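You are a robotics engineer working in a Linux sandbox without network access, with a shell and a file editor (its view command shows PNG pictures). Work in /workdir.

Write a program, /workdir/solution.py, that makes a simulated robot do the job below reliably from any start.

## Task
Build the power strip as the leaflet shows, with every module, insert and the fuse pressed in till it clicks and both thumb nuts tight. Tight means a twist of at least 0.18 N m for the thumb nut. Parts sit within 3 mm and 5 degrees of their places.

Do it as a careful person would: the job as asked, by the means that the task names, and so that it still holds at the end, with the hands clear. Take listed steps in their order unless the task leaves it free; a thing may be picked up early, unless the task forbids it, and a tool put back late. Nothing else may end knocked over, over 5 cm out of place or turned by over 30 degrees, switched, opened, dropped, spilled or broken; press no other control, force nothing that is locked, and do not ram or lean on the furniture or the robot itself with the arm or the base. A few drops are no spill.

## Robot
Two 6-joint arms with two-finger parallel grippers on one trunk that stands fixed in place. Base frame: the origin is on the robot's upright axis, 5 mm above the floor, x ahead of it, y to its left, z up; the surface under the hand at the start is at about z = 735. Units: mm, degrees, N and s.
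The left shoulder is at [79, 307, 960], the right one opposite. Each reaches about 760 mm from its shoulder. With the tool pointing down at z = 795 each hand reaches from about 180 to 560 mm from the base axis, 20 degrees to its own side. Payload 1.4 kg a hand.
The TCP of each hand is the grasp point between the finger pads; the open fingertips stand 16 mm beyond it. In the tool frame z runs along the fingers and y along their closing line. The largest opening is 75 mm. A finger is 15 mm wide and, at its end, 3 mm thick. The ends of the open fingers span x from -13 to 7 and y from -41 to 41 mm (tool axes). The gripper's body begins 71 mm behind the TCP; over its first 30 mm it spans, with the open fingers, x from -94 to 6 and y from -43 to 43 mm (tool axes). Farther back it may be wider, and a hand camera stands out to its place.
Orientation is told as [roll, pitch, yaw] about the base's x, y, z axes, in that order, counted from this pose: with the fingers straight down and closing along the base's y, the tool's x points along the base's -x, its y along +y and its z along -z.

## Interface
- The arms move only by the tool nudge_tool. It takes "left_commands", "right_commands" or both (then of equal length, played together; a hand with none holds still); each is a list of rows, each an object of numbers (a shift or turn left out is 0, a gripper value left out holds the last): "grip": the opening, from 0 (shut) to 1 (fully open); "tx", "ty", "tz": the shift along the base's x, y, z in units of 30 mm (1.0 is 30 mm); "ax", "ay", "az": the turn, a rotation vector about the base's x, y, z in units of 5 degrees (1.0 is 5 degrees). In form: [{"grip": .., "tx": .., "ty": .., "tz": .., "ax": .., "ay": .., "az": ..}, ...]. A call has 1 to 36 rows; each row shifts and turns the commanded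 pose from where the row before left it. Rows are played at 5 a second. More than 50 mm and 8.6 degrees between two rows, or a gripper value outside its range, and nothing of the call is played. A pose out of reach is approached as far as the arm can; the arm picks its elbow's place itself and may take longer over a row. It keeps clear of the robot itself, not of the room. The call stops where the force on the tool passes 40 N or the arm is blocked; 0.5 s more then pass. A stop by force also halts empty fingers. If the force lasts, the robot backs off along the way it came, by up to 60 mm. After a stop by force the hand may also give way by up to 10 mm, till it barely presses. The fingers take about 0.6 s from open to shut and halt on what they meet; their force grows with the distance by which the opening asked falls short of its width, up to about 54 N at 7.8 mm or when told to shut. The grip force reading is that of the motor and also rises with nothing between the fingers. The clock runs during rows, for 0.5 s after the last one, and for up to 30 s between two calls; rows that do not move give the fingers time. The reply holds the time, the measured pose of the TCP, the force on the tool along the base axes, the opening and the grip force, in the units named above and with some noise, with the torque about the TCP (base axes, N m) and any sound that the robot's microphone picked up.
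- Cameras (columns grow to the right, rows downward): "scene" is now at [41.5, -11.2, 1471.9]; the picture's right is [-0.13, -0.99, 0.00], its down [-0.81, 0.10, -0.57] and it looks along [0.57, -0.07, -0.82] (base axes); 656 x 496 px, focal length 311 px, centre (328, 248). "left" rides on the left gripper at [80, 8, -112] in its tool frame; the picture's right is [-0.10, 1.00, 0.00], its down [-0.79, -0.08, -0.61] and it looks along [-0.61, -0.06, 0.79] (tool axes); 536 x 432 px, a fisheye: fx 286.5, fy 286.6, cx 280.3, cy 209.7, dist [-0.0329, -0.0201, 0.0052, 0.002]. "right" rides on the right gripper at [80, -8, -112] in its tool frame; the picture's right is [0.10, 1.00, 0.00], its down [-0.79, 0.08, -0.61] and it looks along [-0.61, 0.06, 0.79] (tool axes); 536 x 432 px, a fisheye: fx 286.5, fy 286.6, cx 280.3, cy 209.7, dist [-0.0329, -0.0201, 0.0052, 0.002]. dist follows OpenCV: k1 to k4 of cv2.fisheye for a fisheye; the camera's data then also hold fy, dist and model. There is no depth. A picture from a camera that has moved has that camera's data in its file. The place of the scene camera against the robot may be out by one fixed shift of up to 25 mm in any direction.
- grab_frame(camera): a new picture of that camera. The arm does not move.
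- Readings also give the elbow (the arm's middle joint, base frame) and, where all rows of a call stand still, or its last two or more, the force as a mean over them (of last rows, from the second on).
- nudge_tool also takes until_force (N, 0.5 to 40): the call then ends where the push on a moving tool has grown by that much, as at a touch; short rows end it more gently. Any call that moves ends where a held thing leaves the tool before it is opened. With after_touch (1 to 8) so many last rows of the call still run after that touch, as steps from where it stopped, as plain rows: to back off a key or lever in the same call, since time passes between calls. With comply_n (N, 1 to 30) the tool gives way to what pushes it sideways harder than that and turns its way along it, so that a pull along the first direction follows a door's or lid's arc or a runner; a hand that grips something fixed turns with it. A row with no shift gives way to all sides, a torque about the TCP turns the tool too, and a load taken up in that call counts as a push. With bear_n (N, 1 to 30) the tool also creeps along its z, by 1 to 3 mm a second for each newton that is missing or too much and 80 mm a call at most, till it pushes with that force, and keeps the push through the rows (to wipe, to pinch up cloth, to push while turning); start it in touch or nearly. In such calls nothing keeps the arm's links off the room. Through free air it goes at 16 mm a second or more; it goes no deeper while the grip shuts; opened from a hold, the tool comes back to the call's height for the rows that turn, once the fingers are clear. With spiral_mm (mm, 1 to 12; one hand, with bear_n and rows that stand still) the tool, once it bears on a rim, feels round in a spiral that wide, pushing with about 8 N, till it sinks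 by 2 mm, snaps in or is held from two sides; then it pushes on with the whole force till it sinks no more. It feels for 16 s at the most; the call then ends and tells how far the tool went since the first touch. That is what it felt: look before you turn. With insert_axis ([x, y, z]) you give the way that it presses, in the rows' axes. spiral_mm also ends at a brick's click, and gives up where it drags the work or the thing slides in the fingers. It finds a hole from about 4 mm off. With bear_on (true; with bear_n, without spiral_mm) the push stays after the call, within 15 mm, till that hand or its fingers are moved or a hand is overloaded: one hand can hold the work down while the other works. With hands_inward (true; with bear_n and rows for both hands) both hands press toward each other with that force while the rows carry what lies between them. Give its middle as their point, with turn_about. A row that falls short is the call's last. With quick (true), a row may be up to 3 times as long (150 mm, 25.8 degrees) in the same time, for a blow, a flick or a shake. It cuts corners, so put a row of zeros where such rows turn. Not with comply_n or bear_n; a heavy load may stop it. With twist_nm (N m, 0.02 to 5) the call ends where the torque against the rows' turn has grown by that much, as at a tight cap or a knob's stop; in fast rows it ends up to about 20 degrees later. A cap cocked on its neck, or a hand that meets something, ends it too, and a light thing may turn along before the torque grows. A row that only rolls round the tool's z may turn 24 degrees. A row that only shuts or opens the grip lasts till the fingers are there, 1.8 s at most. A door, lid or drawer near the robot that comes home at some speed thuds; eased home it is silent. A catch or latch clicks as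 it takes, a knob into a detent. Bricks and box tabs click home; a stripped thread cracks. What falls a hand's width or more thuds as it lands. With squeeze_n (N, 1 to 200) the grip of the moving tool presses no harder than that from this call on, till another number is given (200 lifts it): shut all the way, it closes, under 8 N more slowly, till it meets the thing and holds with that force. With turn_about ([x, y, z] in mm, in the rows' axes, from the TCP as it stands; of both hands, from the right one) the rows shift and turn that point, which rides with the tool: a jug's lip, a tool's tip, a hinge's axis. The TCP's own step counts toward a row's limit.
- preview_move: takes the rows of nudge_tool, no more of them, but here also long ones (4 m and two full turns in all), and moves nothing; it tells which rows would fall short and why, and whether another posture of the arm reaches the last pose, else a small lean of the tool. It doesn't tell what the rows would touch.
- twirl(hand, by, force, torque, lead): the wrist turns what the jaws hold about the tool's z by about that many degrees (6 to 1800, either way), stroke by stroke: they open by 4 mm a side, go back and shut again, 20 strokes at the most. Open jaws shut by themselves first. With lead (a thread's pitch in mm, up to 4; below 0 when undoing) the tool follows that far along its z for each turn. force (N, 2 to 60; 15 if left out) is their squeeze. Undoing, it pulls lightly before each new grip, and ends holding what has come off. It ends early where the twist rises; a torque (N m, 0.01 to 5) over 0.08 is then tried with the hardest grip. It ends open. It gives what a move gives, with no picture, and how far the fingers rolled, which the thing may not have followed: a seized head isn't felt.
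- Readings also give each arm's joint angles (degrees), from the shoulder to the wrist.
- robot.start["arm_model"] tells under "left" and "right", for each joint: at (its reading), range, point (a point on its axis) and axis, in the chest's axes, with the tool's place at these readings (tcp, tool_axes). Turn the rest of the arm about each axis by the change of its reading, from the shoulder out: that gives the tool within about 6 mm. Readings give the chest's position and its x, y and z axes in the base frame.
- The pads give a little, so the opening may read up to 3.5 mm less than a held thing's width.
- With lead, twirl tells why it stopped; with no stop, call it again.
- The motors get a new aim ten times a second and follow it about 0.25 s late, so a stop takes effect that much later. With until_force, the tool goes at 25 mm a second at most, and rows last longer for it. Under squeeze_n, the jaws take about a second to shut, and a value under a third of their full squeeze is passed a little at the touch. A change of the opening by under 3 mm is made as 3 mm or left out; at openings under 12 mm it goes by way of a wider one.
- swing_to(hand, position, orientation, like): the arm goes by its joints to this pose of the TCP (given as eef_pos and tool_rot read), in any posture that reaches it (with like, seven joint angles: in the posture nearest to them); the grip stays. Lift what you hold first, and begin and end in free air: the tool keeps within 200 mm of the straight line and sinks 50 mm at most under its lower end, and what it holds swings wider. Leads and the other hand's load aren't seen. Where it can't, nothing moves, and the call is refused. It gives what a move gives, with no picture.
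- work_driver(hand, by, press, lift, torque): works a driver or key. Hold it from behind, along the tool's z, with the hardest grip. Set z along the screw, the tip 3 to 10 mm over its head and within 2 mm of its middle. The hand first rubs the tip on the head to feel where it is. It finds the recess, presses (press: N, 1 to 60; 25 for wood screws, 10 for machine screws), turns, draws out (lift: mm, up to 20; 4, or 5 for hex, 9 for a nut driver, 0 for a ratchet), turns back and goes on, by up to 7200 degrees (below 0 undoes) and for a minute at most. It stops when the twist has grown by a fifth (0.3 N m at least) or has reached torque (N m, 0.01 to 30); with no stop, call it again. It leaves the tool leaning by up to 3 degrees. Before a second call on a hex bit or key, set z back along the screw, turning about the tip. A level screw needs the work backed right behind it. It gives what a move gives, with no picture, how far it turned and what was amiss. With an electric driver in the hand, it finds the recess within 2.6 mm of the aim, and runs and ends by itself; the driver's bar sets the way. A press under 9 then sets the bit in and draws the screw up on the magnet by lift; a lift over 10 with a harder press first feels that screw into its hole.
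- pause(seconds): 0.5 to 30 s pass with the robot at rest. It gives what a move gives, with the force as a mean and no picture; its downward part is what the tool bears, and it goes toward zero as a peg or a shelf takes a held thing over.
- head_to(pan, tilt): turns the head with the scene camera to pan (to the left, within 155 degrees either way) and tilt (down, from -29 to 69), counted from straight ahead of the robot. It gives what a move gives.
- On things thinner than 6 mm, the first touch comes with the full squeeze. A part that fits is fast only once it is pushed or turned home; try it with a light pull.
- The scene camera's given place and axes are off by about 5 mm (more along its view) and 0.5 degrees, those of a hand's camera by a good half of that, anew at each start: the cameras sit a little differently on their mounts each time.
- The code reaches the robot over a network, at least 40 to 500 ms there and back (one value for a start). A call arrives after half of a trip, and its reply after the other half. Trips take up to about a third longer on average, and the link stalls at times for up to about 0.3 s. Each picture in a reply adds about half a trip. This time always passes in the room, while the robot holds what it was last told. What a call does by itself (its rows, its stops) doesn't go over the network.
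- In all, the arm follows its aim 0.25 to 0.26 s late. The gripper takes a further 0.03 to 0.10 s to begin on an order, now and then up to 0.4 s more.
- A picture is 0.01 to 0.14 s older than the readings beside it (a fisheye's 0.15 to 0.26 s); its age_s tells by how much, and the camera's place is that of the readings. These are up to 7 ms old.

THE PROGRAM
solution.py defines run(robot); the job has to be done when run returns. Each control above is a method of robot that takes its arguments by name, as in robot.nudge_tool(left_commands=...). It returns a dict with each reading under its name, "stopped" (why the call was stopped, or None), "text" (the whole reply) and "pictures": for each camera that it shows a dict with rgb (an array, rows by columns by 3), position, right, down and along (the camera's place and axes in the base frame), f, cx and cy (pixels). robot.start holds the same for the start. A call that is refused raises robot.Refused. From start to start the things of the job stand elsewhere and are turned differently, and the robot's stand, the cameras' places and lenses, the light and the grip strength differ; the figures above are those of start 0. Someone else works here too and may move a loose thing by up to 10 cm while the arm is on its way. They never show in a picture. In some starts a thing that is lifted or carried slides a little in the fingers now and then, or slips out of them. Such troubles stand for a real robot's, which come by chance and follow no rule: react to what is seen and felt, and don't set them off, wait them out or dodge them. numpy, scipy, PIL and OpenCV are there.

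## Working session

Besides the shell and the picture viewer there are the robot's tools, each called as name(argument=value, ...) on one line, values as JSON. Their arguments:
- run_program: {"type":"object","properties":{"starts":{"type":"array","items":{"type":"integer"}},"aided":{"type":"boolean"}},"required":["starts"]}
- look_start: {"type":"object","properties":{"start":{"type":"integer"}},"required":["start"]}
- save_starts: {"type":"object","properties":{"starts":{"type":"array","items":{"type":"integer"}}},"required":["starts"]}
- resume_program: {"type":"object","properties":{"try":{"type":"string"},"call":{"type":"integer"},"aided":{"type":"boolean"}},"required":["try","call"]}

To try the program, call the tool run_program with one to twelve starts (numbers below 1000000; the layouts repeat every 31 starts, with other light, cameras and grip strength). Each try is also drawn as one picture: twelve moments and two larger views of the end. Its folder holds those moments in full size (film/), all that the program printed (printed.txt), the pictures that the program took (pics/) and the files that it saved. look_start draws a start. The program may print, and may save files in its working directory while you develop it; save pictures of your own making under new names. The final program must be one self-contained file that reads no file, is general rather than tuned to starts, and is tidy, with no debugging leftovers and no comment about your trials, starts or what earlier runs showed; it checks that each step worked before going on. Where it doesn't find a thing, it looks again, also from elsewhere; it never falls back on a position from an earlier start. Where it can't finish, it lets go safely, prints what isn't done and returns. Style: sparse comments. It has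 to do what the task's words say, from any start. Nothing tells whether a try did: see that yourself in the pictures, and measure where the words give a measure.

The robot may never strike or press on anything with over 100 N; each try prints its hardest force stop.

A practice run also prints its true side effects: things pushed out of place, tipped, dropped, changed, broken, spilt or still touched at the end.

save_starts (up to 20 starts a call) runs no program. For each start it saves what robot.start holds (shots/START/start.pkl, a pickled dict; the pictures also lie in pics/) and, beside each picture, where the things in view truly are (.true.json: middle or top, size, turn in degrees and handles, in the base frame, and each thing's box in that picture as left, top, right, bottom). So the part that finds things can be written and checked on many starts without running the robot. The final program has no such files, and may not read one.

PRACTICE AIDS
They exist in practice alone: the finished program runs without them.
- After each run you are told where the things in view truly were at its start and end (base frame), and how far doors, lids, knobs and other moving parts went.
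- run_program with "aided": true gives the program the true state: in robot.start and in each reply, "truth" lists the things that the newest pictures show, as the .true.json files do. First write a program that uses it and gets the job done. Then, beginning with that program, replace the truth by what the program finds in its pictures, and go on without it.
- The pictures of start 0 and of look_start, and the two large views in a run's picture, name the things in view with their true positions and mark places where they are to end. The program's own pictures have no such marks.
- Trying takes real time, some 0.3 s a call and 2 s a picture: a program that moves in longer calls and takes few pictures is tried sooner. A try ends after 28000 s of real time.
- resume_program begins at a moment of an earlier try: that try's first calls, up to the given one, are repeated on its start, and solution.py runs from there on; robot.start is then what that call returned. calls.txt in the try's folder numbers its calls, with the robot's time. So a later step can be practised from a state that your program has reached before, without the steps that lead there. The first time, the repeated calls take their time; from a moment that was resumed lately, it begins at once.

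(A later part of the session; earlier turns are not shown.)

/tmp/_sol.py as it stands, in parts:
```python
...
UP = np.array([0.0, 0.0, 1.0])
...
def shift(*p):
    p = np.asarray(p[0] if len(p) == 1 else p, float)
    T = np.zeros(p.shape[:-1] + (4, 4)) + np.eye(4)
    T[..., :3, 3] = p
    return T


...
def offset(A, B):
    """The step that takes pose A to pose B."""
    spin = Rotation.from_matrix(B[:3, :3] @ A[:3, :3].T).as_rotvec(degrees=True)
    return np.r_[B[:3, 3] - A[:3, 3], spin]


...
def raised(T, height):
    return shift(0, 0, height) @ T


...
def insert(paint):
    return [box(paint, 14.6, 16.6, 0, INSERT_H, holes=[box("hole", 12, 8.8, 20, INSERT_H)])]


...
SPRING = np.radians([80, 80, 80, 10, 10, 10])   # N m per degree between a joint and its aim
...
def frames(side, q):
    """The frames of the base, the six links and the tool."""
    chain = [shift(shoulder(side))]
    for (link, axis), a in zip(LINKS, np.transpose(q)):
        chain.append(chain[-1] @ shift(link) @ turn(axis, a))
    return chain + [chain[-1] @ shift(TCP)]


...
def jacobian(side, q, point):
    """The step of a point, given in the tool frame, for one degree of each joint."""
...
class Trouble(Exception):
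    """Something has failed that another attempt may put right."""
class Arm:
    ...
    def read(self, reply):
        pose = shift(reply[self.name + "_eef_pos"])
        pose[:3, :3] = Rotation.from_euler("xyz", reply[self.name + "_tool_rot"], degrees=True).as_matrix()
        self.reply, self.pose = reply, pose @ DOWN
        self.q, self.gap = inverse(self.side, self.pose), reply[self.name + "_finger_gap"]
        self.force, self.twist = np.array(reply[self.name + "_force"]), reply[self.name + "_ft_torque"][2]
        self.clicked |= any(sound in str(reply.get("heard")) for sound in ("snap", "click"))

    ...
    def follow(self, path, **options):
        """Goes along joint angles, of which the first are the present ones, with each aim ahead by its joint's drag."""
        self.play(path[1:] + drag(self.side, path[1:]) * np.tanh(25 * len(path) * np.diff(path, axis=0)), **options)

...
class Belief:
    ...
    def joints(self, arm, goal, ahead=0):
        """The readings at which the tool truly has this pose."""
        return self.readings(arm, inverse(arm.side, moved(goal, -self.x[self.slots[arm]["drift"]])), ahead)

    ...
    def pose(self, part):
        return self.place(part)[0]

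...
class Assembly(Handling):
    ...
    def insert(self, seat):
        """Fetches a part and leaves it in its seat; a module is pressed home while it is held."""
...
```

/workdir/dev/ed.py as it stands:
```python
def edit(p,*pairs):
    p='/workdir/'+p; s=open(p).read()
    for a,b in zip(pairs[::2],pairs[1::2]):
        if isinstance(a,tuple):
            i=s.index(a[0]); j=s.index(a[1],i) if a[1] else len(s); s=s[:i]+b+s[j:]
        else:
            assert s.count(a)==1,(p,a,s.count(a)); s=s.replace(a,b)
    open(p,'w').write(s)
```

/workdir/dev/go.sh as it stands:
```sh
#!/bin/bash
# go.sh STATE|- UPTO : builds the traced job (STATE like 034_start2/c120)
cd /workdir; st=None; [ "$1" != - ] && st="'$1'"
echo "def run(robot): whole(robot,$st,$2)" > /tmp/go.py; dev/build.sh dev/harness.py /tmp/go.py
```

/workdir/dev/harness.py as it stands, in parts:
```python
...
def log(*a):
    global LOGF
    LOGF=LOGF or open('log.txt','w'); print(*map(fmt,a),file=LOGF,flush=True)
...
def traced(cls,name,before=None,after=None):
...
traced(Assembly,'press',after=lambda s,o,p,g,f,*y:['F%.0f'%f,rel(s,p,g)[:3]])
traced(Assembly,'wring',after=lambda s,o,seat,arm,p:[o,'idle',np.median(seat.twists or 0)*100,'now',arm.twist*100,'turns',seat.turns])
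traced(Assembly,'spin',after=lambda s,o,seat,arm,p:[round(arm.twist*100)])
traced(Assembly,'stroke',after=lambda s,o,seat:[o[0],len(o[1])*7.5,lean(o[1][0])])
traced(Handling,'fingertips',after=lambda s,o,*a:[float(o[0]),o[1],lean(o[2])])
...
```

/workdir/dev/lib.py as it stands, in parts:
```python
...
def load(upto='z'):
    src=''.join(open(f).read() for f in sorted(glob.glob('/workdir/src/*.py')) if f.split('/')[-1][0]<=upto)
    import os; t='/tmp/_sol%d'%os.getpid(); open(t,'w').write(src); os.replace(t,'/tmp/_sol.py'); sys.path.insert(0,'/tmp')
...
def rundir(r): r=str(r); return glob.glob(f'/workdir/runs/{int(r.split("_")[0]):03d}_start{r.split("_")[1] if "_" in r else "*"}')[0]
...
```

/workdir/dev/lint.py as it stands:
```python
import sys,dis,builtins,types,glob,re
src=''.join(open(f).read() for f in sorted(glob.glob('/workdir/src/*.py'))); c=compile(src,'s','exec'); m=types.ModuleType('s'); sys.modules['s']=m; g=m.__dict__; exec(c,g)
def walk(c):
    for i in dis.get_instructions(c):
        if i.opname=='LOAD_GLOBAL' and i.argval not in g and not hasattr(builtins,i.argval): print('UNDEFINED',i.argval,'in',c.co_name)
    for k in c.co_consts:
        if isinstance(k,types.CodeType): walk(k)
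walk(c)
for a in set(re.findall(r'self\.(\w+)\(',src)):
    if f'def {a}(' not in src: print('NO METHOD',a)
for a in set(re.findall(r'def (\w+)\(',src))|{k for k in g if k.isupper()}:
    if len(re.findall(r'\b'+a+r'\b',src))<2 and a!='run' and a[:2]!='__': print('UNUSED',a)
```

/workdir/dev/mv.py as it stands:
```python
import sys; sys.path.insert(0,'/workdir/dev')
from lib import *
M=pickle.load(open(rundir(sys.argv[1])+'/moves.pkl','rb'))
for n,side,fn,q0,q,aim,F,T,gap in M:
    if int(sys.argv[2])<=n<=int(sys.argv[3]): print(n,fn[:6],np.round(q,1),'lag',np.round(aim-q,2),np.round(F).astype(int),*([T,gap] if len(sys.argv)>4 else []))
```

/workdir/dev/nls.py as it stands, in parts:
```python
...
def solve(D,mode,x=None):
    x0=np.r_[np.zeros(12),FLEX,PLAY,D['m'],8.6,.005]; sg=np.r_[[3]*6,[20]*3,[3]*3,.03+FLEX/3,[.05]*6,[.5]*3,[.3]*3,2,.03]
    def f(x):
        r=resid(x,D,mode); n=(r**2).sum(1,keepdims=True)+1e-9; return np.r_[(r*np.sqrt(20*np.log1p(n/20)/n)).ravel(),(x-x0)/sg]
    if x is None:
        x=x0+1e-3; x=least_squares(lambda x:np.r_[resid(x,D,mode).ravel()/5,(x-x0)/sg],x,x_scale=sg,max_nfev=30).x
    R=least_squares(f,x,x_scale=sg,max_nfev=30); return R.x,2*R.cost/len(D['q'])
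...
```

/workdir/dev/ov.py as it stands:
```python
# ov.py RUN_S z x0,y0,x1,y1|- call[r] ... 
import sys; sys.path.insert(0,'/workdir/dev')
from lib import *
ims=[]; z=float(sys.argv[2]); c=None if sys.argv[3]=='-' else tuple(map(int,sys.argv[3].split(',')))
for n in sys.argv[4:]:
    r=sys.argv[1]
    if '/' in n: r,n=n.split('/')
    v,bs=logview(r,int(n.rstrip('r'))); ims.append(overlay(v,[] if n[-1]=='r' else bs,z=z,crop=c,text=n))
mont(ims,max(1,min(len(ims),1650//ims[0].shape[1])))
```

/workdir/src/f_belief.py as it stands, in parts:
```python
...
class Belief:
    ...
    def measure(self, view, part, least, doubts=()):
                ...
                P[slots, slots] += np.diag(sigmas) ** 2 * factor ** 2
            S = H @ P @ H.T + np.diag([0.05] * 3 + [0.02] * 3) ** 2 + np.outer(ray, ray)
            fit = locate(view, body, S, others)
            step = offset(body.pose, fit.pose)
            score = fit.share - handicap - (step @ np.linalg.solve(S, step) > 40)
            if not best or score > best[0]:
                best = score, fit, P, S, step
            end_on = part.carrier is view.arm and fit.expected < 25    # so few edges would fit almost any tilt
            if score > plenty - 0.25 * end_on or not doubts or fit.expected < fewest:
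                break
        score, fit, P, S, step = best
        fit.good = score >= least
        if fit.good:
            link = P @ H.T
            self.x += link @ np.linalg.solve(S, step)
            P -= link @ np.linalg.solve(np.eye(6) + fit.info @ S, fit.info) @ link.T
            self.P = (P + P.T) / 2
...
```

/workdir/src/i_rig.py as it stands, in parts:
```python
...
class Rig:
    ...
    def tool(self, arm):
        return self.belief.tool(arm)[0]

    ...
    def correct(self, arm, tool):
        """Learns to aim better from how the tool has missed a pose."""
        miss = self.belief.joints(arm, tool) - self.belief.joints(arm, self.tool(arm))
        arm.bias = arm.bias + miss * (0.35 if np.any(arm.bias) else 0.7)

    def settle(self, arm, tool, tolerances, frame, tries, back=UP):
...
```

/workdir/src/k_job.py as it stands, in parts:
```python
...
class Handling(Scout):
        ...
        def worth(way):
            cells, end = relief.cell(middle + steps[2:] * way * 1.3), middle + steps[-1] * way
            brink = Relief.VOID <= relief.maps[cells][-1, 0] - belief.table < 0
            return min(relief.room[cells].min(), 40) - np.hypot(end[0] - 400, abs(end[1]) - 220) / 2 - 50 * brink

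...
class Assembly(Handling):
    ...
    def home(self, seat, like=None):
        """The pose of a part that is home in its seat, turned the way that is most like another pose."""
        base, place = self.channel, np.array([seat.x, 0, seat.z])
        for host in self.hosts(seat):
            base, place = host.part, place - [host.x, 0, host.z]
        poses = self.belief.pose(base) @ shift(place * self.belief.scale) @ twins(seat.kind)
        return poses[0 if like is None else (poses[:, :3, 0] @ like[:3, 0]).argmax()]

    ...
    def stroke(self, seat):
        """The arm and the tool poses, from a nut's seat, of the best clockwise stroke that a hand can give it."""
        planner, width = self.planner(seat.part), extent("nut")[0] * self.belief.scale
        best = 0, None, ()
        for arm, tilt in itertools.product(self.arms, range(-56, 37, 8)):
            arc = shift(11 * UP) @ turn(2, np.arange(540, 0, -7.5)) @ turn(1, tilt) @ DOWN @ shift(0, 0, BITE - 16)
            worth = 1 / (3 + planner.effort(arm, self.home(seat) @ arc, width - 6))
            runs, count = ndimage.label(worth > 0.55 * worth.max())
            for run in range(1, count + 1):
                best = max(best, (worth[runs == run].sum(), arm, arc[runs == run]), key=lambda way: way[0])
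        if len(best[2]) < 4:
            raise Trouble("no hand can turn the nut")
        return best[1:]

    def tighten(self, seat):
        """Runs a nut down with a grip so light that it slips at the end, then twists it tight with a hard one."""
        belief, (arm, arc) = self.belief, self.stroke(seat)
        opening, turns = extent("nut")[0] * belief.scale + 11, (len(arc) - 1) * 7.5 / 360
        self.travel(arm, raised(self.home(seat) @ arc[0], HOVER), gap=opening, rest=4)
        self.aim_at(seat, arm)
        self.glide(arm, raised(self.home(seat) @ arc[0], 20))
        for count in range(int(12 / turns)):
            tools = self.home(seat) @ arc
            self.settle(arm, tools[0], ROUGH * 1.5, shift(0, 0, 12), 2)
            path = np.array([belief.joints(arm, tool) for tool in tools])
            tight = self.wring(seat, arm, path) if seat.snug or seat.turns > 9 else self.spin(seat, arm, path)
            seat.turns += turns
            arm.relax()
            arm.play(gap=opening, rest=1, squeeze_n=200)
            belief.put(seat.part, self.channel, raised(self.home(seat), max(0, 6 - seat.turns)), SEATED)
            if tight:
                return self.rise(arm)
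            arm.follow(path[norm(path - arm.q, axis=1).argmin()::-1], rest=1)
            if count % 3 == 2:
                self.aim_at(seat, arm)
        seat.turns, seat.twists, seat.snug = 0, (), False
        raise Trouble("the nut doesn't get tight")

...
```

View /tmp/a.png

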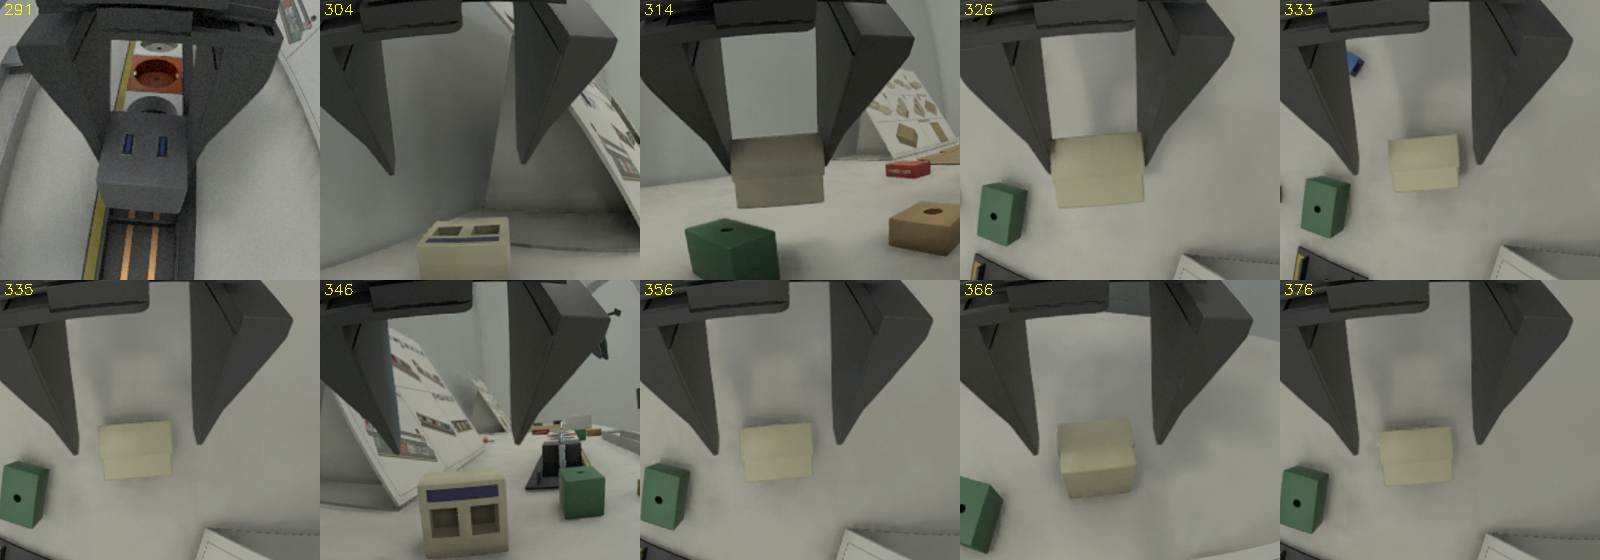

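```bash
cd /workdir && export OMP_NUM_THREADS=1; python3 dev/ov.py 60_176 1.6 140,130,390,340 622r 644r 666r 726r 748r 770r 828r 864r
```

```text
(no output)
```

View /tmp/a.png

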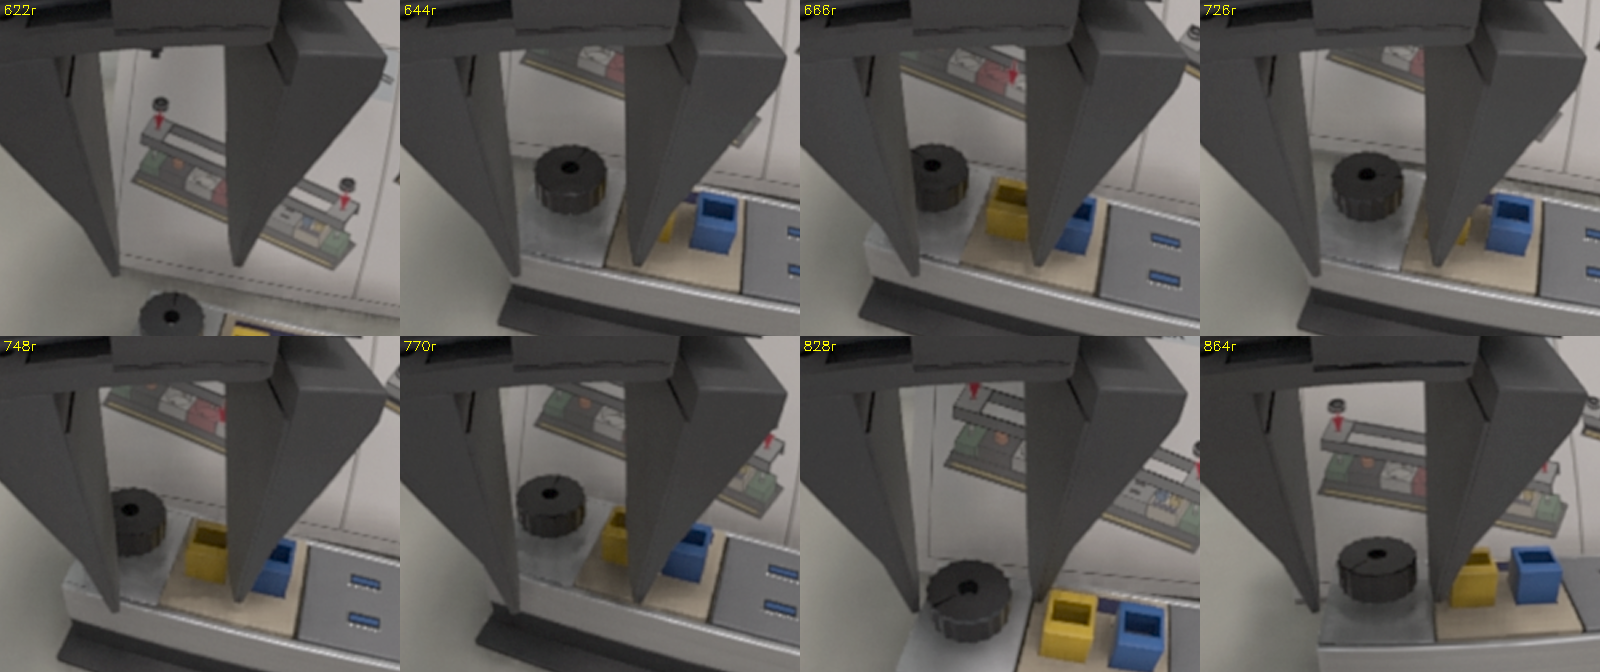

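```bash
cd /workdir && export OMP_NUM_THREADS=1; cat > dev/ns.py <<'EOF'
import re,glob,sys,numpy as np
for f in sorted(sum((glob.glob(f'/workdir/runs/{r}_*/log.txt') for r in sys.argv[1:]),[])):
    T=open(f).read().split(' stroke (')[1:]; out=[]
    for t in T:
        t=re.split(r'== CHECK|recover',t)[0]; S=[np.linalg.norm([float(x) for x in m.split()[:3]]) for m in re.findall(r'settle \(\d\) \[(.*)\]',t)]
        h=t.split('\n')[0].split(); out.append('%s%d/%d n%d max%.0f '%(h[1][0],float(h[2]),float(h[3]),len(S),max(S or [0]))+','.join('%s%s:%d'%(a,b[0],float(c)) for a,b,c in re.findall(r'wring \((\d+)\) (\w+) idle \S+ now (\S+)',t)))
    print(f.split('/')[-2].replace('start',''),' | '.join(out))
EOF
python3 dev/ns.py 053 060
```

```text
053_21 r232/8 n13 max2 3T:45 | l127/24 n23 max2 3T:48 | r232/8 n1 max2 3T:44
053_22 l210/0 n13 max3 5T:32 | r157/24 n17 max2 6T:43 | l210/0 n1 max2 6T:38
053_23 l135/56 n21 max3 35F:28,9T:41 | r97/8 n25 max3 6T:40 | l127/40 n1 max1 7T:91
053_24 l165/24 n19 max5 4T:50 | r97/40 n31 max3 3T:66 | l165/24 n1 max1 4T:51
053_25 l240/0 n11 max2 4T:40 | r120/-16 n20 max5 4T:42 | l232/0 n1 max1 4T:47
053_26 
053_27 r240/0 n11 max3 4T:37 | l142/0 n17 max2 4T:45 | r240/0 n1 max1 3T:49
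053_28 l225/8 n11 max2 4T:40 | r105/8 n24 max2 3T:49 | l225/8 n1 max2 3T:43
053_29 l210/8 n14 max3 3T:43 | r225/8 n13 max3 4T:43 | l217/0 n1 max1 3T:47
053_30 l195/16 n15 max2 5T:37 | r157/32 n18 max2 10T:45 | l195/16 n1 max2 6T:37
053_65 l210/8 n14 max2 5T:50 | r112/40 n26 max3 4T:44 | l210/8 n1 max0 3T:52
053_69 l135/40 n23 max2 35F:26,14T:61 | r105/16 n26 max3 11T:42 | l135/40 n1 max1 5T:46
060_166 l217/8 n13 max2 4T:56 | r135/16 n19 max3 4T:44 | l217/8 n1 max1 4T:55
060_167 l225/8 n14 max2 3T:44 | r142/16 n26 max2 3T:42 | l225/8 n1 max1 3T:46
060_168 l225/0 n16 max2 5T:36 | r97/8 n26 max4 4T:40 | l225/0 n1 max2 5T:44
060_169 l232/0 n10 max2 5T:33 | r120/0 n18 max2 5T:45 | l232/0 n1 max1 6T:37
060_170 l217/0 n10 max3 10T:33 | r112/8 n19 max2 7T:38 | l217/0 n1 max0 3T:43
060_171 l172/16 n14 max3 4T:49 | r142/16 n17 max3 3T:44 | l172/16 n1 max2 9T:66
060_172 l210/0 n13 max3 3T:39 | l67/24 n41 max3 4T:50 | l210/0 n1 max1 3T:42
060_174 l225/0 n12 max3 4T:45 | r217/16 n13 max4 3T:45 | l225/0 n1 max1 3T:43
060_175 r240/0 n13 max3 4T:38 | l97/8 n31 max11 3T:43 | r240/0 n1 max1 5T:42
060_176 r232/8 n14 max2 4T:36 | l150/8 n19 max39 39F:3,39F:1 | l120/24 n12 max10 31F:5,31F:4,31F:4,31F:30,5T:37 | r172/24 n1 max3 23T:59
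060_177 l210/0 n13 max2 3T:42 | r150/16 n17 max3 3T:45 | l210/0 n1 max1 3T:56
060_178 l120/48 n20 max3 8T:46 | r97/8 n25 max3 4T:48 | l120/48 n3 max2 31F:24,2T:76
```

```bash
cd /workdir && export OMP_NUM_THREADS=1; cat > dev/ws.py <<'EOF'
import sys; sys.path.insert(0,'/workdir/dev')
from lib import *
for r in sys.argv[1:]:
    M=pickle.load(open(rundir(r)+'/moves.pkl','rb')); seq=[]
    for n,side,fn,q0,q,aim,F,T,gap in M+[(0,0,'',0,0,0,0,0,0)]:
        if fn=='wring': seq.append((n,side,q,aim,F,T,gap))
        elif seq:
            T0=frames(seq[0][1],seq[0][2])[-1]; o=[]
            for n_,s,q_,a,F_,T_,g in seq:
                J=jacobian(s,q_,11.5*UP); J[:3]=np.degrees(J[:3])/1000; W=np.linalg.solve(J.T,SPRING*(a-q_))
                o.append('%.0f:%.0f/%.0f'%(-offset(T0,frames(s,q_)[-1])[5],100*T_[2],-100*W[5]))
            print(r,seq[0][0],'gap',seq[0][6],seq[-1][6],' '.join(o)); seq=[]
EOF
python3 dev/ws.py 60_178 60_171 53_69 53_23; python3 dev/ws.py 60_176 | sed -n '1p;7,9p'
```

```text
60_178 631 gap 23.4 23.4 -0:-5/597 2:20/834 6:44/629 9:25/460 12:25/522 16:32/443 20:33/293 23:46/327
60_178 828 gap 24.0 24.0 -0:1/-2 2:33/40 5:36/57 8:48/57
60_178 842 gap 24.3 24.3 -0:2/325 3:14/143 7:4/297 11:8/215 14:18/265 18:13/106 22:9/171 25:14/167 29:17/207 32:17/168 36:16/155 40:20/83 44:24/102 47:27/94 51:22/80 55:12/67 58:20/64 62:21/61 66:18/60 70:21/95 74:25/99 77:23/124 81:17/129 85:23/114 89:22/173 92:25/288 96:19/254 100:27/307 104:26/284 108:26/397 112:24/649
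60_178 882 gap 24.0 24.0 -0:-11/138 2:76/551
60_171 652 gap 25.8 25.2 -0:-7/-17 2:24/69 5:42/85 8:49/114
60_171 789 gap 26.1 26.1 -0:4/0 2:31/78 5:44/69
60_171 803 gap 26.1 25.2 -0:5/49 2:12/200 6:20/151 10:16/127 13:18/112 17:21/90 21:21/53 24:45/71 26:66/101
53_69 752 gap 21.6 21.6 -0:0/-222 3:10/194 7:13/331 10:13/118 14:10/220 18:16/212 22:11/116 25:14/170 29:11/58 33:17/84 37:14/71 40:21/73 44:25/97 48:34/101 52:27/63 55:23/62 59:16/63 63:30/49 67:19/38 70:21/53 74:22/62 77:26/72 81:35/106 85:29/82 89:33/122 92:25/160 96:24/173 100:23/155 104:20/178 107:23/231 111:34/209 115:20/239 119:15/329 122:38/361 126:26/228
53_69 799 gap 22.6 21.8 -0:0/267 4:14/-359 7:8/456 11:-2/289 15:6/323 18:22/5 22:17/199 25:23/210 29:19/177 33:19/81 37:15/115 40:19/99 43:52/126 46:61/140
53_69 992 gap 21.6 21.6 -0:-3/-45 3:15/28 7:17/32 10:16/33 14:25/42 17:29/44 20:27/64 24:32/51 28:29/50 31:38/60 35:42/61
53_69 1012 gap 21.8 22.1 -0:-5/2209 3:27/1093 6:20/322 9:46/313 14:46/219
53_23 612 gap 23.2 23.2 -0:5/2608 3:17/2040 7:7/669 10:12/469 13:21/703 17:3/487 21:21/304 24:23/305 28:14/277 32:11/204 36:9/208 39:18/185 43:20/192 47:26/129 50:17/122 54:12/91 58:17/89 62:14/84 65:17/81 69:22/69 73:21/89 77:33/87 80:26/110 84:23/132 88:29/176 92:27/143 96:28/159 99:20/241 103:24/268 107:26/287 111:42/399 115:11/340 118:16/482 122:16/839 126:28/1132
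53_23 657 gap 24.1 23.4 -0:-4/2917 3:14/1752 6:18/1086 10:19/573 14:18/547 17:16/468 21:26/407 24:36/379 28:41/207
53_23 857 gap 23.9 23.1 -0:-4/-9 2:22/25 6:15/17 9:38/33 12:31/46 15:40/58
53_23 872 gap 24.2 23.2 -0:-9/420 2:38/704 6:22/559 10:35/170 14:17/32 17:38/176 20:91/129
60_176 593 gap 23.4 23.4 -0:-1/-4 2:31/49 5:37/56 9:36/52
60_176 1001 gap 22.6 22.4 -0:-3/-11 3:4/24 6:3/36 10:2/32 14:5/26 18:5/26 21:1/29 25:7/33 29:5/31 33:1/44 37:-1/42 40:1/59 44:6/72 48:2/54 52:2/62 56:7/64 59:2/70 63:2/84 67:5/92 70:3/107 74:2/125 78:8/95 82:9/102 86:12/114 90:8/95 93:13/79 97:8/99 101:18/69 104:27/95 108:13/61 111:30/137
60_176 1036 gap 22.6 22.6 -0:-7/-7 1:28/58 5:30/57 8:34/66 12:37/64
60_176 1051 gap 22.6 22.6 -0:1/99 2:15/289 6:12/290 10:17/247 14:14/276 18:10/250 21:13/267 25:7/209 29:11/202 33:9/169 36:23/211 40:16/153 44:17/108 47:36/141 51:16/102 55:13/78 59:18/71 63:21/68 66:19/62 70:21/57 73:26/55 77:32/58 79:59/72
```

```bash
cd /workdir && export OMP_NUM_THREADS=1; cat > /tmp/e.py <<'EOF'
import sys; sys.path.insert(0,'/workdir/dev')
from ed import edit
edit('src/k_job.py',
'''                best = max(best, (worth[runs == run].sum(), arm, arc[runs == run]), key=lambda way: way[0])
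''','''                span = np.flatnonzero(runs == run)
                ends = span[(np.abs(arc[span, 0, 1]) < 0.85) | (seat.x < 0)]    # where open fingers are clear of the inserts
                span = np.arange(ends[0], ends[-1] + 1) if len(ends) > 4 else span[:5]
                best = max(best, (worth[span].sum(), arm, arc[span]), key=lambda way: way[0])
''',
'''            path = np.array([belief.joints(arm, tool) for tool in tools])
''','''            if norm(((self.tool(arm) - tools[0]) @ shift(0, 0, 12))[:3, 3]) > 7:
                raise Trouble("the fingers don't get round the nut")
            path, back = (np.array([belief.joints(arm, raised(tool, height)) for tool in tools]) for height in (0, 16))
''',
'''            arm.follow(path[norm(path - arm.q, axis=1).argmin()::-1], rest=1)
''','''            back = back[norm(path - arm.q, axis=1).argmin()::-1]
            arm.follow(np.r_[[arm.q], back[:1], back], rest=1)
''')
edit('src/i_rig.py',
'''        """Learns to aim better from how the tool has missed a pose."""
        miss = self.belief.joints(arm, tool) - self.belief.joints(arm, self.tool(arm))
        arm.bias = arm.bias + miss * (0.35 if np.any(arm.bias) else 0.7)
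''','''        """Learns to aim better from how the tool has missed a pose; not by much, as something may be in its way."""
        miss = self.belief.joints(arm, tool) - self.belief.joints(arm, self.tool(arm))
        bias = arm.bias + miss * (0.35 if np.any(arm.bias) else 0.7)
        arm.bias = bias / max(1, norm(jacobian(arm.side, arm.q, 12 * UP)[:3] @ bias) / 5)
''')
edit('dev/harness.py',
'''traced(Assembly,'wring',after=lambda s,o,seat,arm,p:[o,'idle',np.median(seat.twists or 0)*100,'now',arm.twist*100,'turns',seat.turns])
traced(Assembly,'spin',after=lambda s,o,seat,arm,p:[round(arm.twist*100)])
''','''def nut_angle(job,seat,arm):
    if not TRUTH or seat.turns<5: return []
    ROBOT.grab_frame(camera=arm.name); p=job.home(seat)[:3,3]; T=[t for t in TRUTH if t['name']=='thumb nut' and norm(t['centre']-p)<60]
    log('NUT',ROBOT.n,T and {k:v for k,v in T[0].items() if k not in('size','name','box')}); return []
traced(Assembly,'wring',after=lambda s,o,seat,arm,p:[o,'idle',np.median(seat.twists or 0)*100,'now',arm.twist*100,'turns',seat.turns]+nut_angle(s,seat,arm))
traced(Assembly,'spin',after=lambda s,o,seat,arm,p:[round(arm.twist*100)]+nut_angle(s,seat,arm))
''')
EOF
python3 /tmp/e.py && dev/go.sh - 15; for s in 166 167 168 169 170 171 172 174 175 177 178; do echo "#$s"; python3 dev/lg.py 060_$s | grep -E 'take (fuse|blue|yellow).* w 1.*final' | grep -oP '\d+L\[.*? admit \(\d+\) \S+' | grep -v snap | sed -E 's/\[\S+ \S+ /[/g; s/@[0-9]+ \S+ \S+ [0-9]+( \[[^]]*\])?//g; s/[0-9]+ (gauge|admit) \([0-9]+\)/\1/g; s/[0-9]+L/L/g' | cut -c1-230; done; grep -h TROUBLE runs/060_start1{67,77}/log.txt
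```

```text
#166
L[11.6] gauge 12.6 admit 12.6
L[6.3] gauge .2 admit 0
L[7.4] gauge 2.5 admit 0
#167
L[13.1] F7[6.2] gauge 2.8 admit 0
L[5.5] gauge .1 admit 0
L[5.2]  gauge 9.9 admit 9.9
#168
L[12] F7[4.9] gauge 4.9 admit 4.9
L[13.3] F5[5.3] gauge 4.8 admit 4.8
L[13.6] F5[5.2] gauge 4.8 admit 4.8
#169
L[13.4] F7[6.5] gauge 5 admit 5
L[6.9] gauge 7.3 admit 7.3
L[14.8] F5[14.5] L[6.2] gauge .2 admit 0
#170
L[20.6] F7[20.7] L[19.8] F7[7.8] gauge 7.4 admit 7.4
L[15.9] F5[16] L[2.2] gauge .1 admit 0
L[7.2] gauge 2.5 admit 0
#171
L[20] F7[13] F7[6.9] gauge 9.6 admit 9.6
L[5] gauge 4.7 admit 4.7
L[15.6] F5[3] gauge 2.2 admit 0
#172
L[13.6] F7[6.3] gauge .2 admit 0
L[17.3] F5[16.4] L[16.2] F5[4] gauge 1.4 admit 0
L[17.2] F5[17.3] L[16.9] F5[10.2] F5[3.7] gauge 1.9 admit 0
#174
L[18.2] F7[5.9] gauge 7.1 admit 7.1
L[8] gauge 2.5 admit 0
L[13.2] F5[4.9] gauge 0 admit 0
#175
L[18.2] F7[18.4] L[18.3] F7[18.3] L[12] F7[5.8] gauge 7.2 admit 7.2
L[15.6] F5[15.8] L[15.5] F5[15.7] L[7.2] gauge 2.4 admit 0
L[15.4] F5[7.7] gauge 4.8 admit 4.8
#177
L[28.5] F7[29.2] L[28.4] F7[29.1] L[28.3] F7[28.8] L[28.3] F7[29] L[28.2] F7[28.9] L[28.5] F7[28.4] s2[-.4]  BAD L[28.2] F8[28.1] L[27.6] F8[28.1] L[27.7] F8[28.1] L[27.4] F8[28] L[27.4] F8[27.9] L[27.2] F8[28] L[26.9] F8[28] L[27
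L[16] F5[15.5] L[15.1] F5[3.1] gauge 1.3 admit 0
L[16.3] F5[3.9] gauge 1.9 admit 0
#178
L[21] F7[21.3] L[14.3] F7[6.6] gauge .4 admit 0
L[5.9] gauge 2.5 admit 0
L[16.6] F5[15.8] L[15.7] F5[6.5] gauge 4.7 admit 4.7
TROUBLE 245 the data module isn't where it should be
TROUBLE 611 the left arm stopped short: stopped in row 17 (left hand): the held thing left the tool; the commanded pose is now the measured one
TROUBLE 741 the left arm stopped short: stopped in row 21 (left hand): the held thing left the tool; the commanded pose is now the measured one
```

```bash
cd /workdir && export OMP_NUM_THREADS=1; V=1 python3 dev/lg.py 060_177 | grep -B1 -E 'take fuse .* w 1' | sed -E 's/ F[0-9]+\[[^]]*\]//g' | cut -c1-2300
```

```text
== 294 end block 757s @296 cha .79 625 @296 fus .88 46 [.5 0 .2]
296 take fuse left at [583 -67.5 752] w 18.6 lean 45 -> -36 [489 246 779] final 12.3 @301 cha .63 304 [-2.2 1.9 -5.4] @301 fus .99 46 [-.5 .3 -.2] s3[-.2 -1.1 .5] gap 18.2 [-.2 .5 .3] @309 cha .88 618 [-1.3 2.4 .8] @309 fus .90 21 [-.1 -1 .1] @309 fus .50 11 BAD s2[.5 .9 -.3] @313 cha .92 722 [.5 -1.4 -.5] @313 fus .88 28 [0 -.5 -.1] @313 fus .48 11 BAD 314L[.2 .2 28.5] 318L[-.1 .7 28.4] 322L[-.5 -1.1 28.3] 326L[0 .2 28.3] 330L[1.5 -.9 28.2] 334L[2.7 .9 28.5] s2[-.5 .4 -.4] @341 cha .91 720 @341 fus .84 26 @341 fus .50 11 BAD 342L[-.9 .7 28.2] 346L[-.2 -2.2 27.6] 350L[-1 1.4 27.7] 354L[-.5 -.7 27.4] 358L[-.6 .1 27.4] 362L[-.5 1.4 27.2] 366L[-.5 -1.2 26.9] 370L[.8 .7 27.3] 374L[-.1 -.3 27.2] s2[.6 .1 1] @381 cha .91 731 @381 fus .77 23 @381 fus .50 11 BAD 382L[0 1.3 27.1] 386L[-.2 -.4 27.4] 390L[-.1 .1 27.2] 394L[1.2 -.8 27.3] 398L[-1 1.8 27.1] 402L[.6 -1 27.5] 406L[.6 .7 27.5] 410L[-.4 1.1 27.4] 414L[-1.7 -1.9 27] 418L[1.2 1.9 27.3] 422L[.8 -1.2 27] 426L[-2.6 -1.8 27.1] s1[-.3 .1 -.9] @432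 cha .92 752 @432 fus .84 26 @432 fus .48 11 BAD 433L[-1.6 .3 27.1] 437L[1.7 1.7 27.4] 441L[-.5 -2.7 26.9] 445L[.1 2 27.3] 449L[-.9 -.6 27.1] 453L[.8 -2.4 27.3] 457L[1 2 27] 461L[-2.1 -1.2 26.9] 465L[3 .2 26.9] 469L[-.5 1.6 27] 473L[-.1 -2 27.2] 477L[2 1.9 26.9] 481L[-3.1 .3 19.8] @486 cha .89 719 [.5 -.1 0] @486 fus 1.00 31 [-.2 .5 -.4] 486 gauge (0) .3 486 admit (1) 0 [-3.3 4.8 6.3] 1 486 fingertips (0) .1 left 0 @488 cha .87 1473 @488 fus .92 56 [-.3 -.6 .7] 492L[.1 -.6 7.7] *snap* 497 admit (0) 0 [-3.2 4.9 1.9] 0
```

```bash
cd /workdir && export OMP_NUM_THREADS=1; python3 dev/mv.py 60_177 302 316 1| cut -c1-170; python3 dev/ov.py 60_177 3.6 205,200,315,310 301 309 313r 313 432r 486
```

```text
302 glide [-44.1  77.4  30.4  45.3 -35.5 -46.6] lag [-0.15 -1.37  0.65 -0.68 -0.55 -0.29] [-1  1  0] [-0.03, -0.01, -0.05] 34.3
303 settle [-44.1  79.   32.1  42.3 -35.4 -46.6] lag [-0.4   0.6   0.6  -0.78 -0.66 -0.38] [-2  4  1] [-0.02, 0.03, -0.01] 34.3
304 settle [-44.2  78.4  32.1  42.1 -35.8 -46.9] lag [-0.44  0.87  0.63 -0.75 -0.48 -0.1 ] [ 1 -1  1] [0.01, 0.04, -0.01] 34.3
305 settle [-44.4  78.4  32.5  41.6 -35.9 -46.4] lag [-0.23  0.94  0.24 -0.3  -0.34 -0.44] [ 1 -1  0] [0.01, 0.03, 0.0] 34.3
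306 take [-44.4  78.6  32.2  41.9 -35.9 -46.5] lag [-0.23  0.73  0.61 -0.56 -0.27 -0.37] [-1  0  2] [0.01, 0.03, -0.06] 18.2
307 glide [-44.3  76.7  26.5  52.1 -35.9 -46.2] lag [ 0.2   1.86 -4.46  2.93 -0.32  0.2 ] [ 0 -2  0] [0.0, 0.04, 0.0] 18.2
308 cross [ 11.5  46.9  74.8  69.4  34.5 -73.4] lag [-0.12  1.17 -0.06  0.12  0.51 -0.36] [ 0 -1  0] [0.0, 0.02, 0.0] 18.2
310 glide [ 11.3  48.9  74.1  68.7  34.5 -73.9] lag [ 0.03  0.63 -0.73 -0.39  0.7  -0.52] [-4 -1  0] [0.0, 0.02, -0.01] 18.2
311 settle [ 11.8  50.7  75.5  65.3  34.7 -74. ] lag [ 0.13  0.65  0.4  -0.37 -0.43  0.28] [-2  0  1] [-0.04, 0.03, 0.03] 18.2
312 settle [ 11.8  50.4  75.6  65.1  34.6 -74.1] lag [ 0.1   0.75  0.3  -0.17 -0.39  0.39] [1 0 1] [0.0, 0.02, 0.05] 18.2
314 lower [ 11.6  52.1  76.8  62.3  35.8 -74.1] lag [-0.05  2.01  0.53 -1.76 -1.55  0.28] [-3  0  4] [0.03, 0.05, 0.03] 18.2
315 bear [ 11.6  52.   76.9  62.3  35.2 -74.1] lag [-0.33  2.77  0.79 -1.53 -7.16 -0.03] [ 1  0 10] [-0.08, -0.01, -0.03] 18.2
316 relax [ 11.6  52.   76.8  62.6  35.9 -74.2] lag [ 0.04  0.03  0.12 -0.33 -0.69  0.05] [-1  0 -1] [0.0, -0.02, -0.04] 18.2
```

View /tmp/a.png

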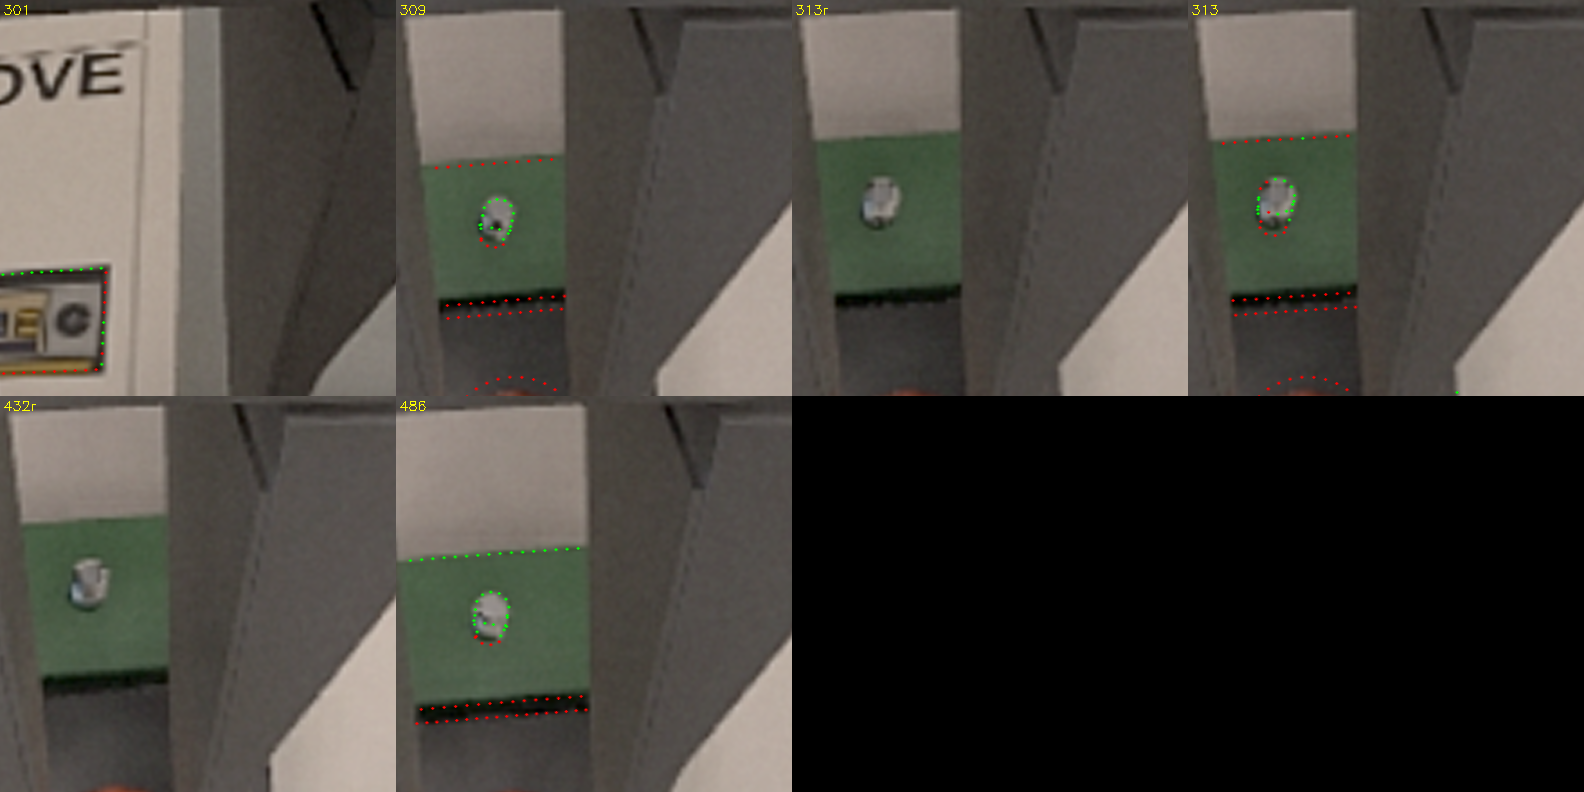

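```bash
cd /workdir && export OMP_NUM_THREADS=1; python3 dev/ov.py 60_177 3.2 230,125,330,225 301 309 313r 313 486
```

```text
(no output)
```

View /tmp/a.png

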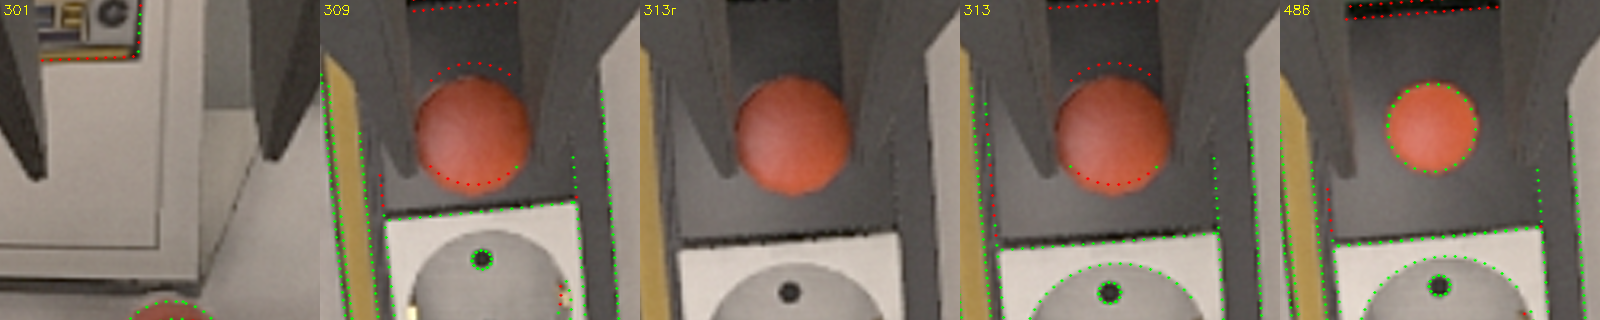

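```bash
cd /workdir && export OMP_NUM_THREADS=1; cat > /tmp/e.py <<'EOF'
import sys; sys.path.insert(0,'/workdir/dev')
from ed import edit
edit('src/f_belief.py','if score > plenty - 0.25 * end_on or','if score > (least if end_on else plenty) or')
EOF
python3 /tmp/e.py && dev/go.sh - 15; for s in 172 178 175; do echo "#$s"; python3 dev/lg.py 060_$s | grep -E ' take ' | sed -E 's/ F[0-9]+\[[^]]*\]//g; s/ s[0-9]\[[^]]*\]//g; s/[0-9]+L\[\S+ \S+ (\S+)\]/L\1/g; s/ t-?[0-9]+//g; s/[0-9]+ (gauge|admit|fingertips|stroke).*//; s/ gap \S+ \[[^]]*\]//' | grep -E 'stage|(L.*){4}' | cut -c1-300; done
```

```text
#172
83 take fuse right at [775 -106 745] w 47.4 lean 60 -> 60 [360 200 745] stage 24.1 @86 fus .91 129 [4.3 2.3 -.4]
178 take white left at [646 74 747] w 49.3 lean 48 -> 48 [500 0 747] stage 18.2
219 take red right at [496 -213 747] w 47.2 lean 18 -> 18 [500 0 747] stage 12.2
262 take red right at [565 -111 747] w 47.2 lean 24 -> 24 [500 0 747] stage 12
304 take white right at [683 28.4 747] w 47.2 lean 54 -> 54 [360 200 747] stage 15.4 @308 cha .57 74 BAD @308 whi .31 24 BAD @308 whi .31 24 BAD
373 take data left at [602 376 747] w 51.2 lean 36 -> 36 [360 200 747] stage 24.2 @375 cha .94 638 [.9 -5 -2.2] @383 dat .68 66 [2.8 2.1 .7]
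493 take blue insert left at [488 502 754] w 17.4 lean 54 -> -36 [420 30 747] stage 16.6
544 take yellow insert left at [567 515 755] w 17.4 lean 54 -> -36 [420 30 747] stage 20.1 @547 cha .70 311 @561 yel 1.00 61 [.4 2.5 -.4]
#178
101 take white right at [686 -420 739] w 46.9 lean 42 -> 42 [430 -390 739] stage 15.4
157 take white left at [592 176 739] w 44.8 lean 48 -> 48 [420 -260 739] stage 14 @162 whi .74 75 [-.5 .4 .3] @178 cha .74 351
226 take data left at [482 343 738] w 44.8 lean 48 -> 48 [420 -260 738] stage 13.3 @244 cha .73 355 [-.7 -.1 -.2]
287 take end block left at [709 270 739] w 29.9 lean 42 -> 42 [420 -260 739] stage 19.3 @292 cha .79 30 [-2.2 -1 -4.6] @308 cha .78 469 [-3.4 .6 1]
406 take yellow insert left at [572 71 746] w 16.5 lean 30 -> 30 [423 183 746] stage 19.1
641 take nut left at [514 255 738] w 24.8 lean 6 -> 6 [390 0 738] stage 10.3
#175
126 take red right at [678 -393 732] w 45.1 lean 36 -> 36 [400 -360 732] stage 13.1
198 take charger left at [592 144 732] w 43.1 lean 30 -> 30 [507 14.1 738] final 8.2 L10.9 L10.8 L11.3 L10.9 L12.9 L7.5 *snap* 
297 take end block left at [687 296 732] w 28.7 lean 36 -> 36 [460 260 732] stage 14.9 @315 cha .82 301 [.1 -.2 2.6]
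342 take fuse right at [262 -278 737] w 16.7 lean -3 -> -3 [504 -300 737] stage 14.1
402 take blue insert left at [511 190 739] w 15.9 lean 0 -> 0 [503 290 739] stage 16.9 @412 cha .68 215 [.1 -.5 .3] @419 cha .69 215
```

```bash
cd /workdir && cat solution.py && cat dev/go.sh dev/build.sh dev/sum.sh && ls && wc -l src/*.py
```

```text
import sys
sys.path.insert(0, "/workdir/dev")
from built import run
#!/bin/bash
# go.sh STATE|- UPTO : builds the traced job (STATE like 034_start2/c120)
cd /workdir; st=None; [ "$1" != - ] && st="'$1'"
echo "def run(robot): whole(robot,$st,$2)" > /tmp/go.py; dev/build.sh dev/harness.py /tmp/go.py
#!/bin/bash
# build.sh            : src/*.py -> solution.py
# build.sh dev files  : src/*.py + files -> dev/built.py, solution.py imports it (so that states can be pickled)
cd /workdir
if [ $# -eq 0 ]; then cat src/*.py > solution.py; python3 -c "import solution" && wc -l solution.py; rm -rf __pycache__
else cat src/*.py $@ > dev/built.py; printf 'import sys\nsys.path.insert(0, "/workdir/dev")\nfrom built import run\n' > solution.py; (cd dev; python3 -c "import built"); fi
python3 /workdir/dev/lint.py
#!/bin/bash
for d in /workdir/runs/$1_*; do echo "$(basename $d) snaps $(grep -c "'snap'" $d/log.txt) wring $(grep -c 'wring.*True' $d/log.txt) troubles $(grep -c TROUBLE $d/log.txt) $(grep ^END $d/log.txt)"; done
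dev
pics
runs
shots
solution.py
src
start0
    86 src/a_geom.py
   144 src/b_shapes.py
   122 src/c_parts.py
   235 src/d_vision.py
   145 src/e_arm.py
   249 src/f_belief.py
   186 src/g_find.py
   231 src/h_plan.py
   157 src/i_rig.py
   197 src/j_scout.py
   518 src/k_job.py
  2270 total
```

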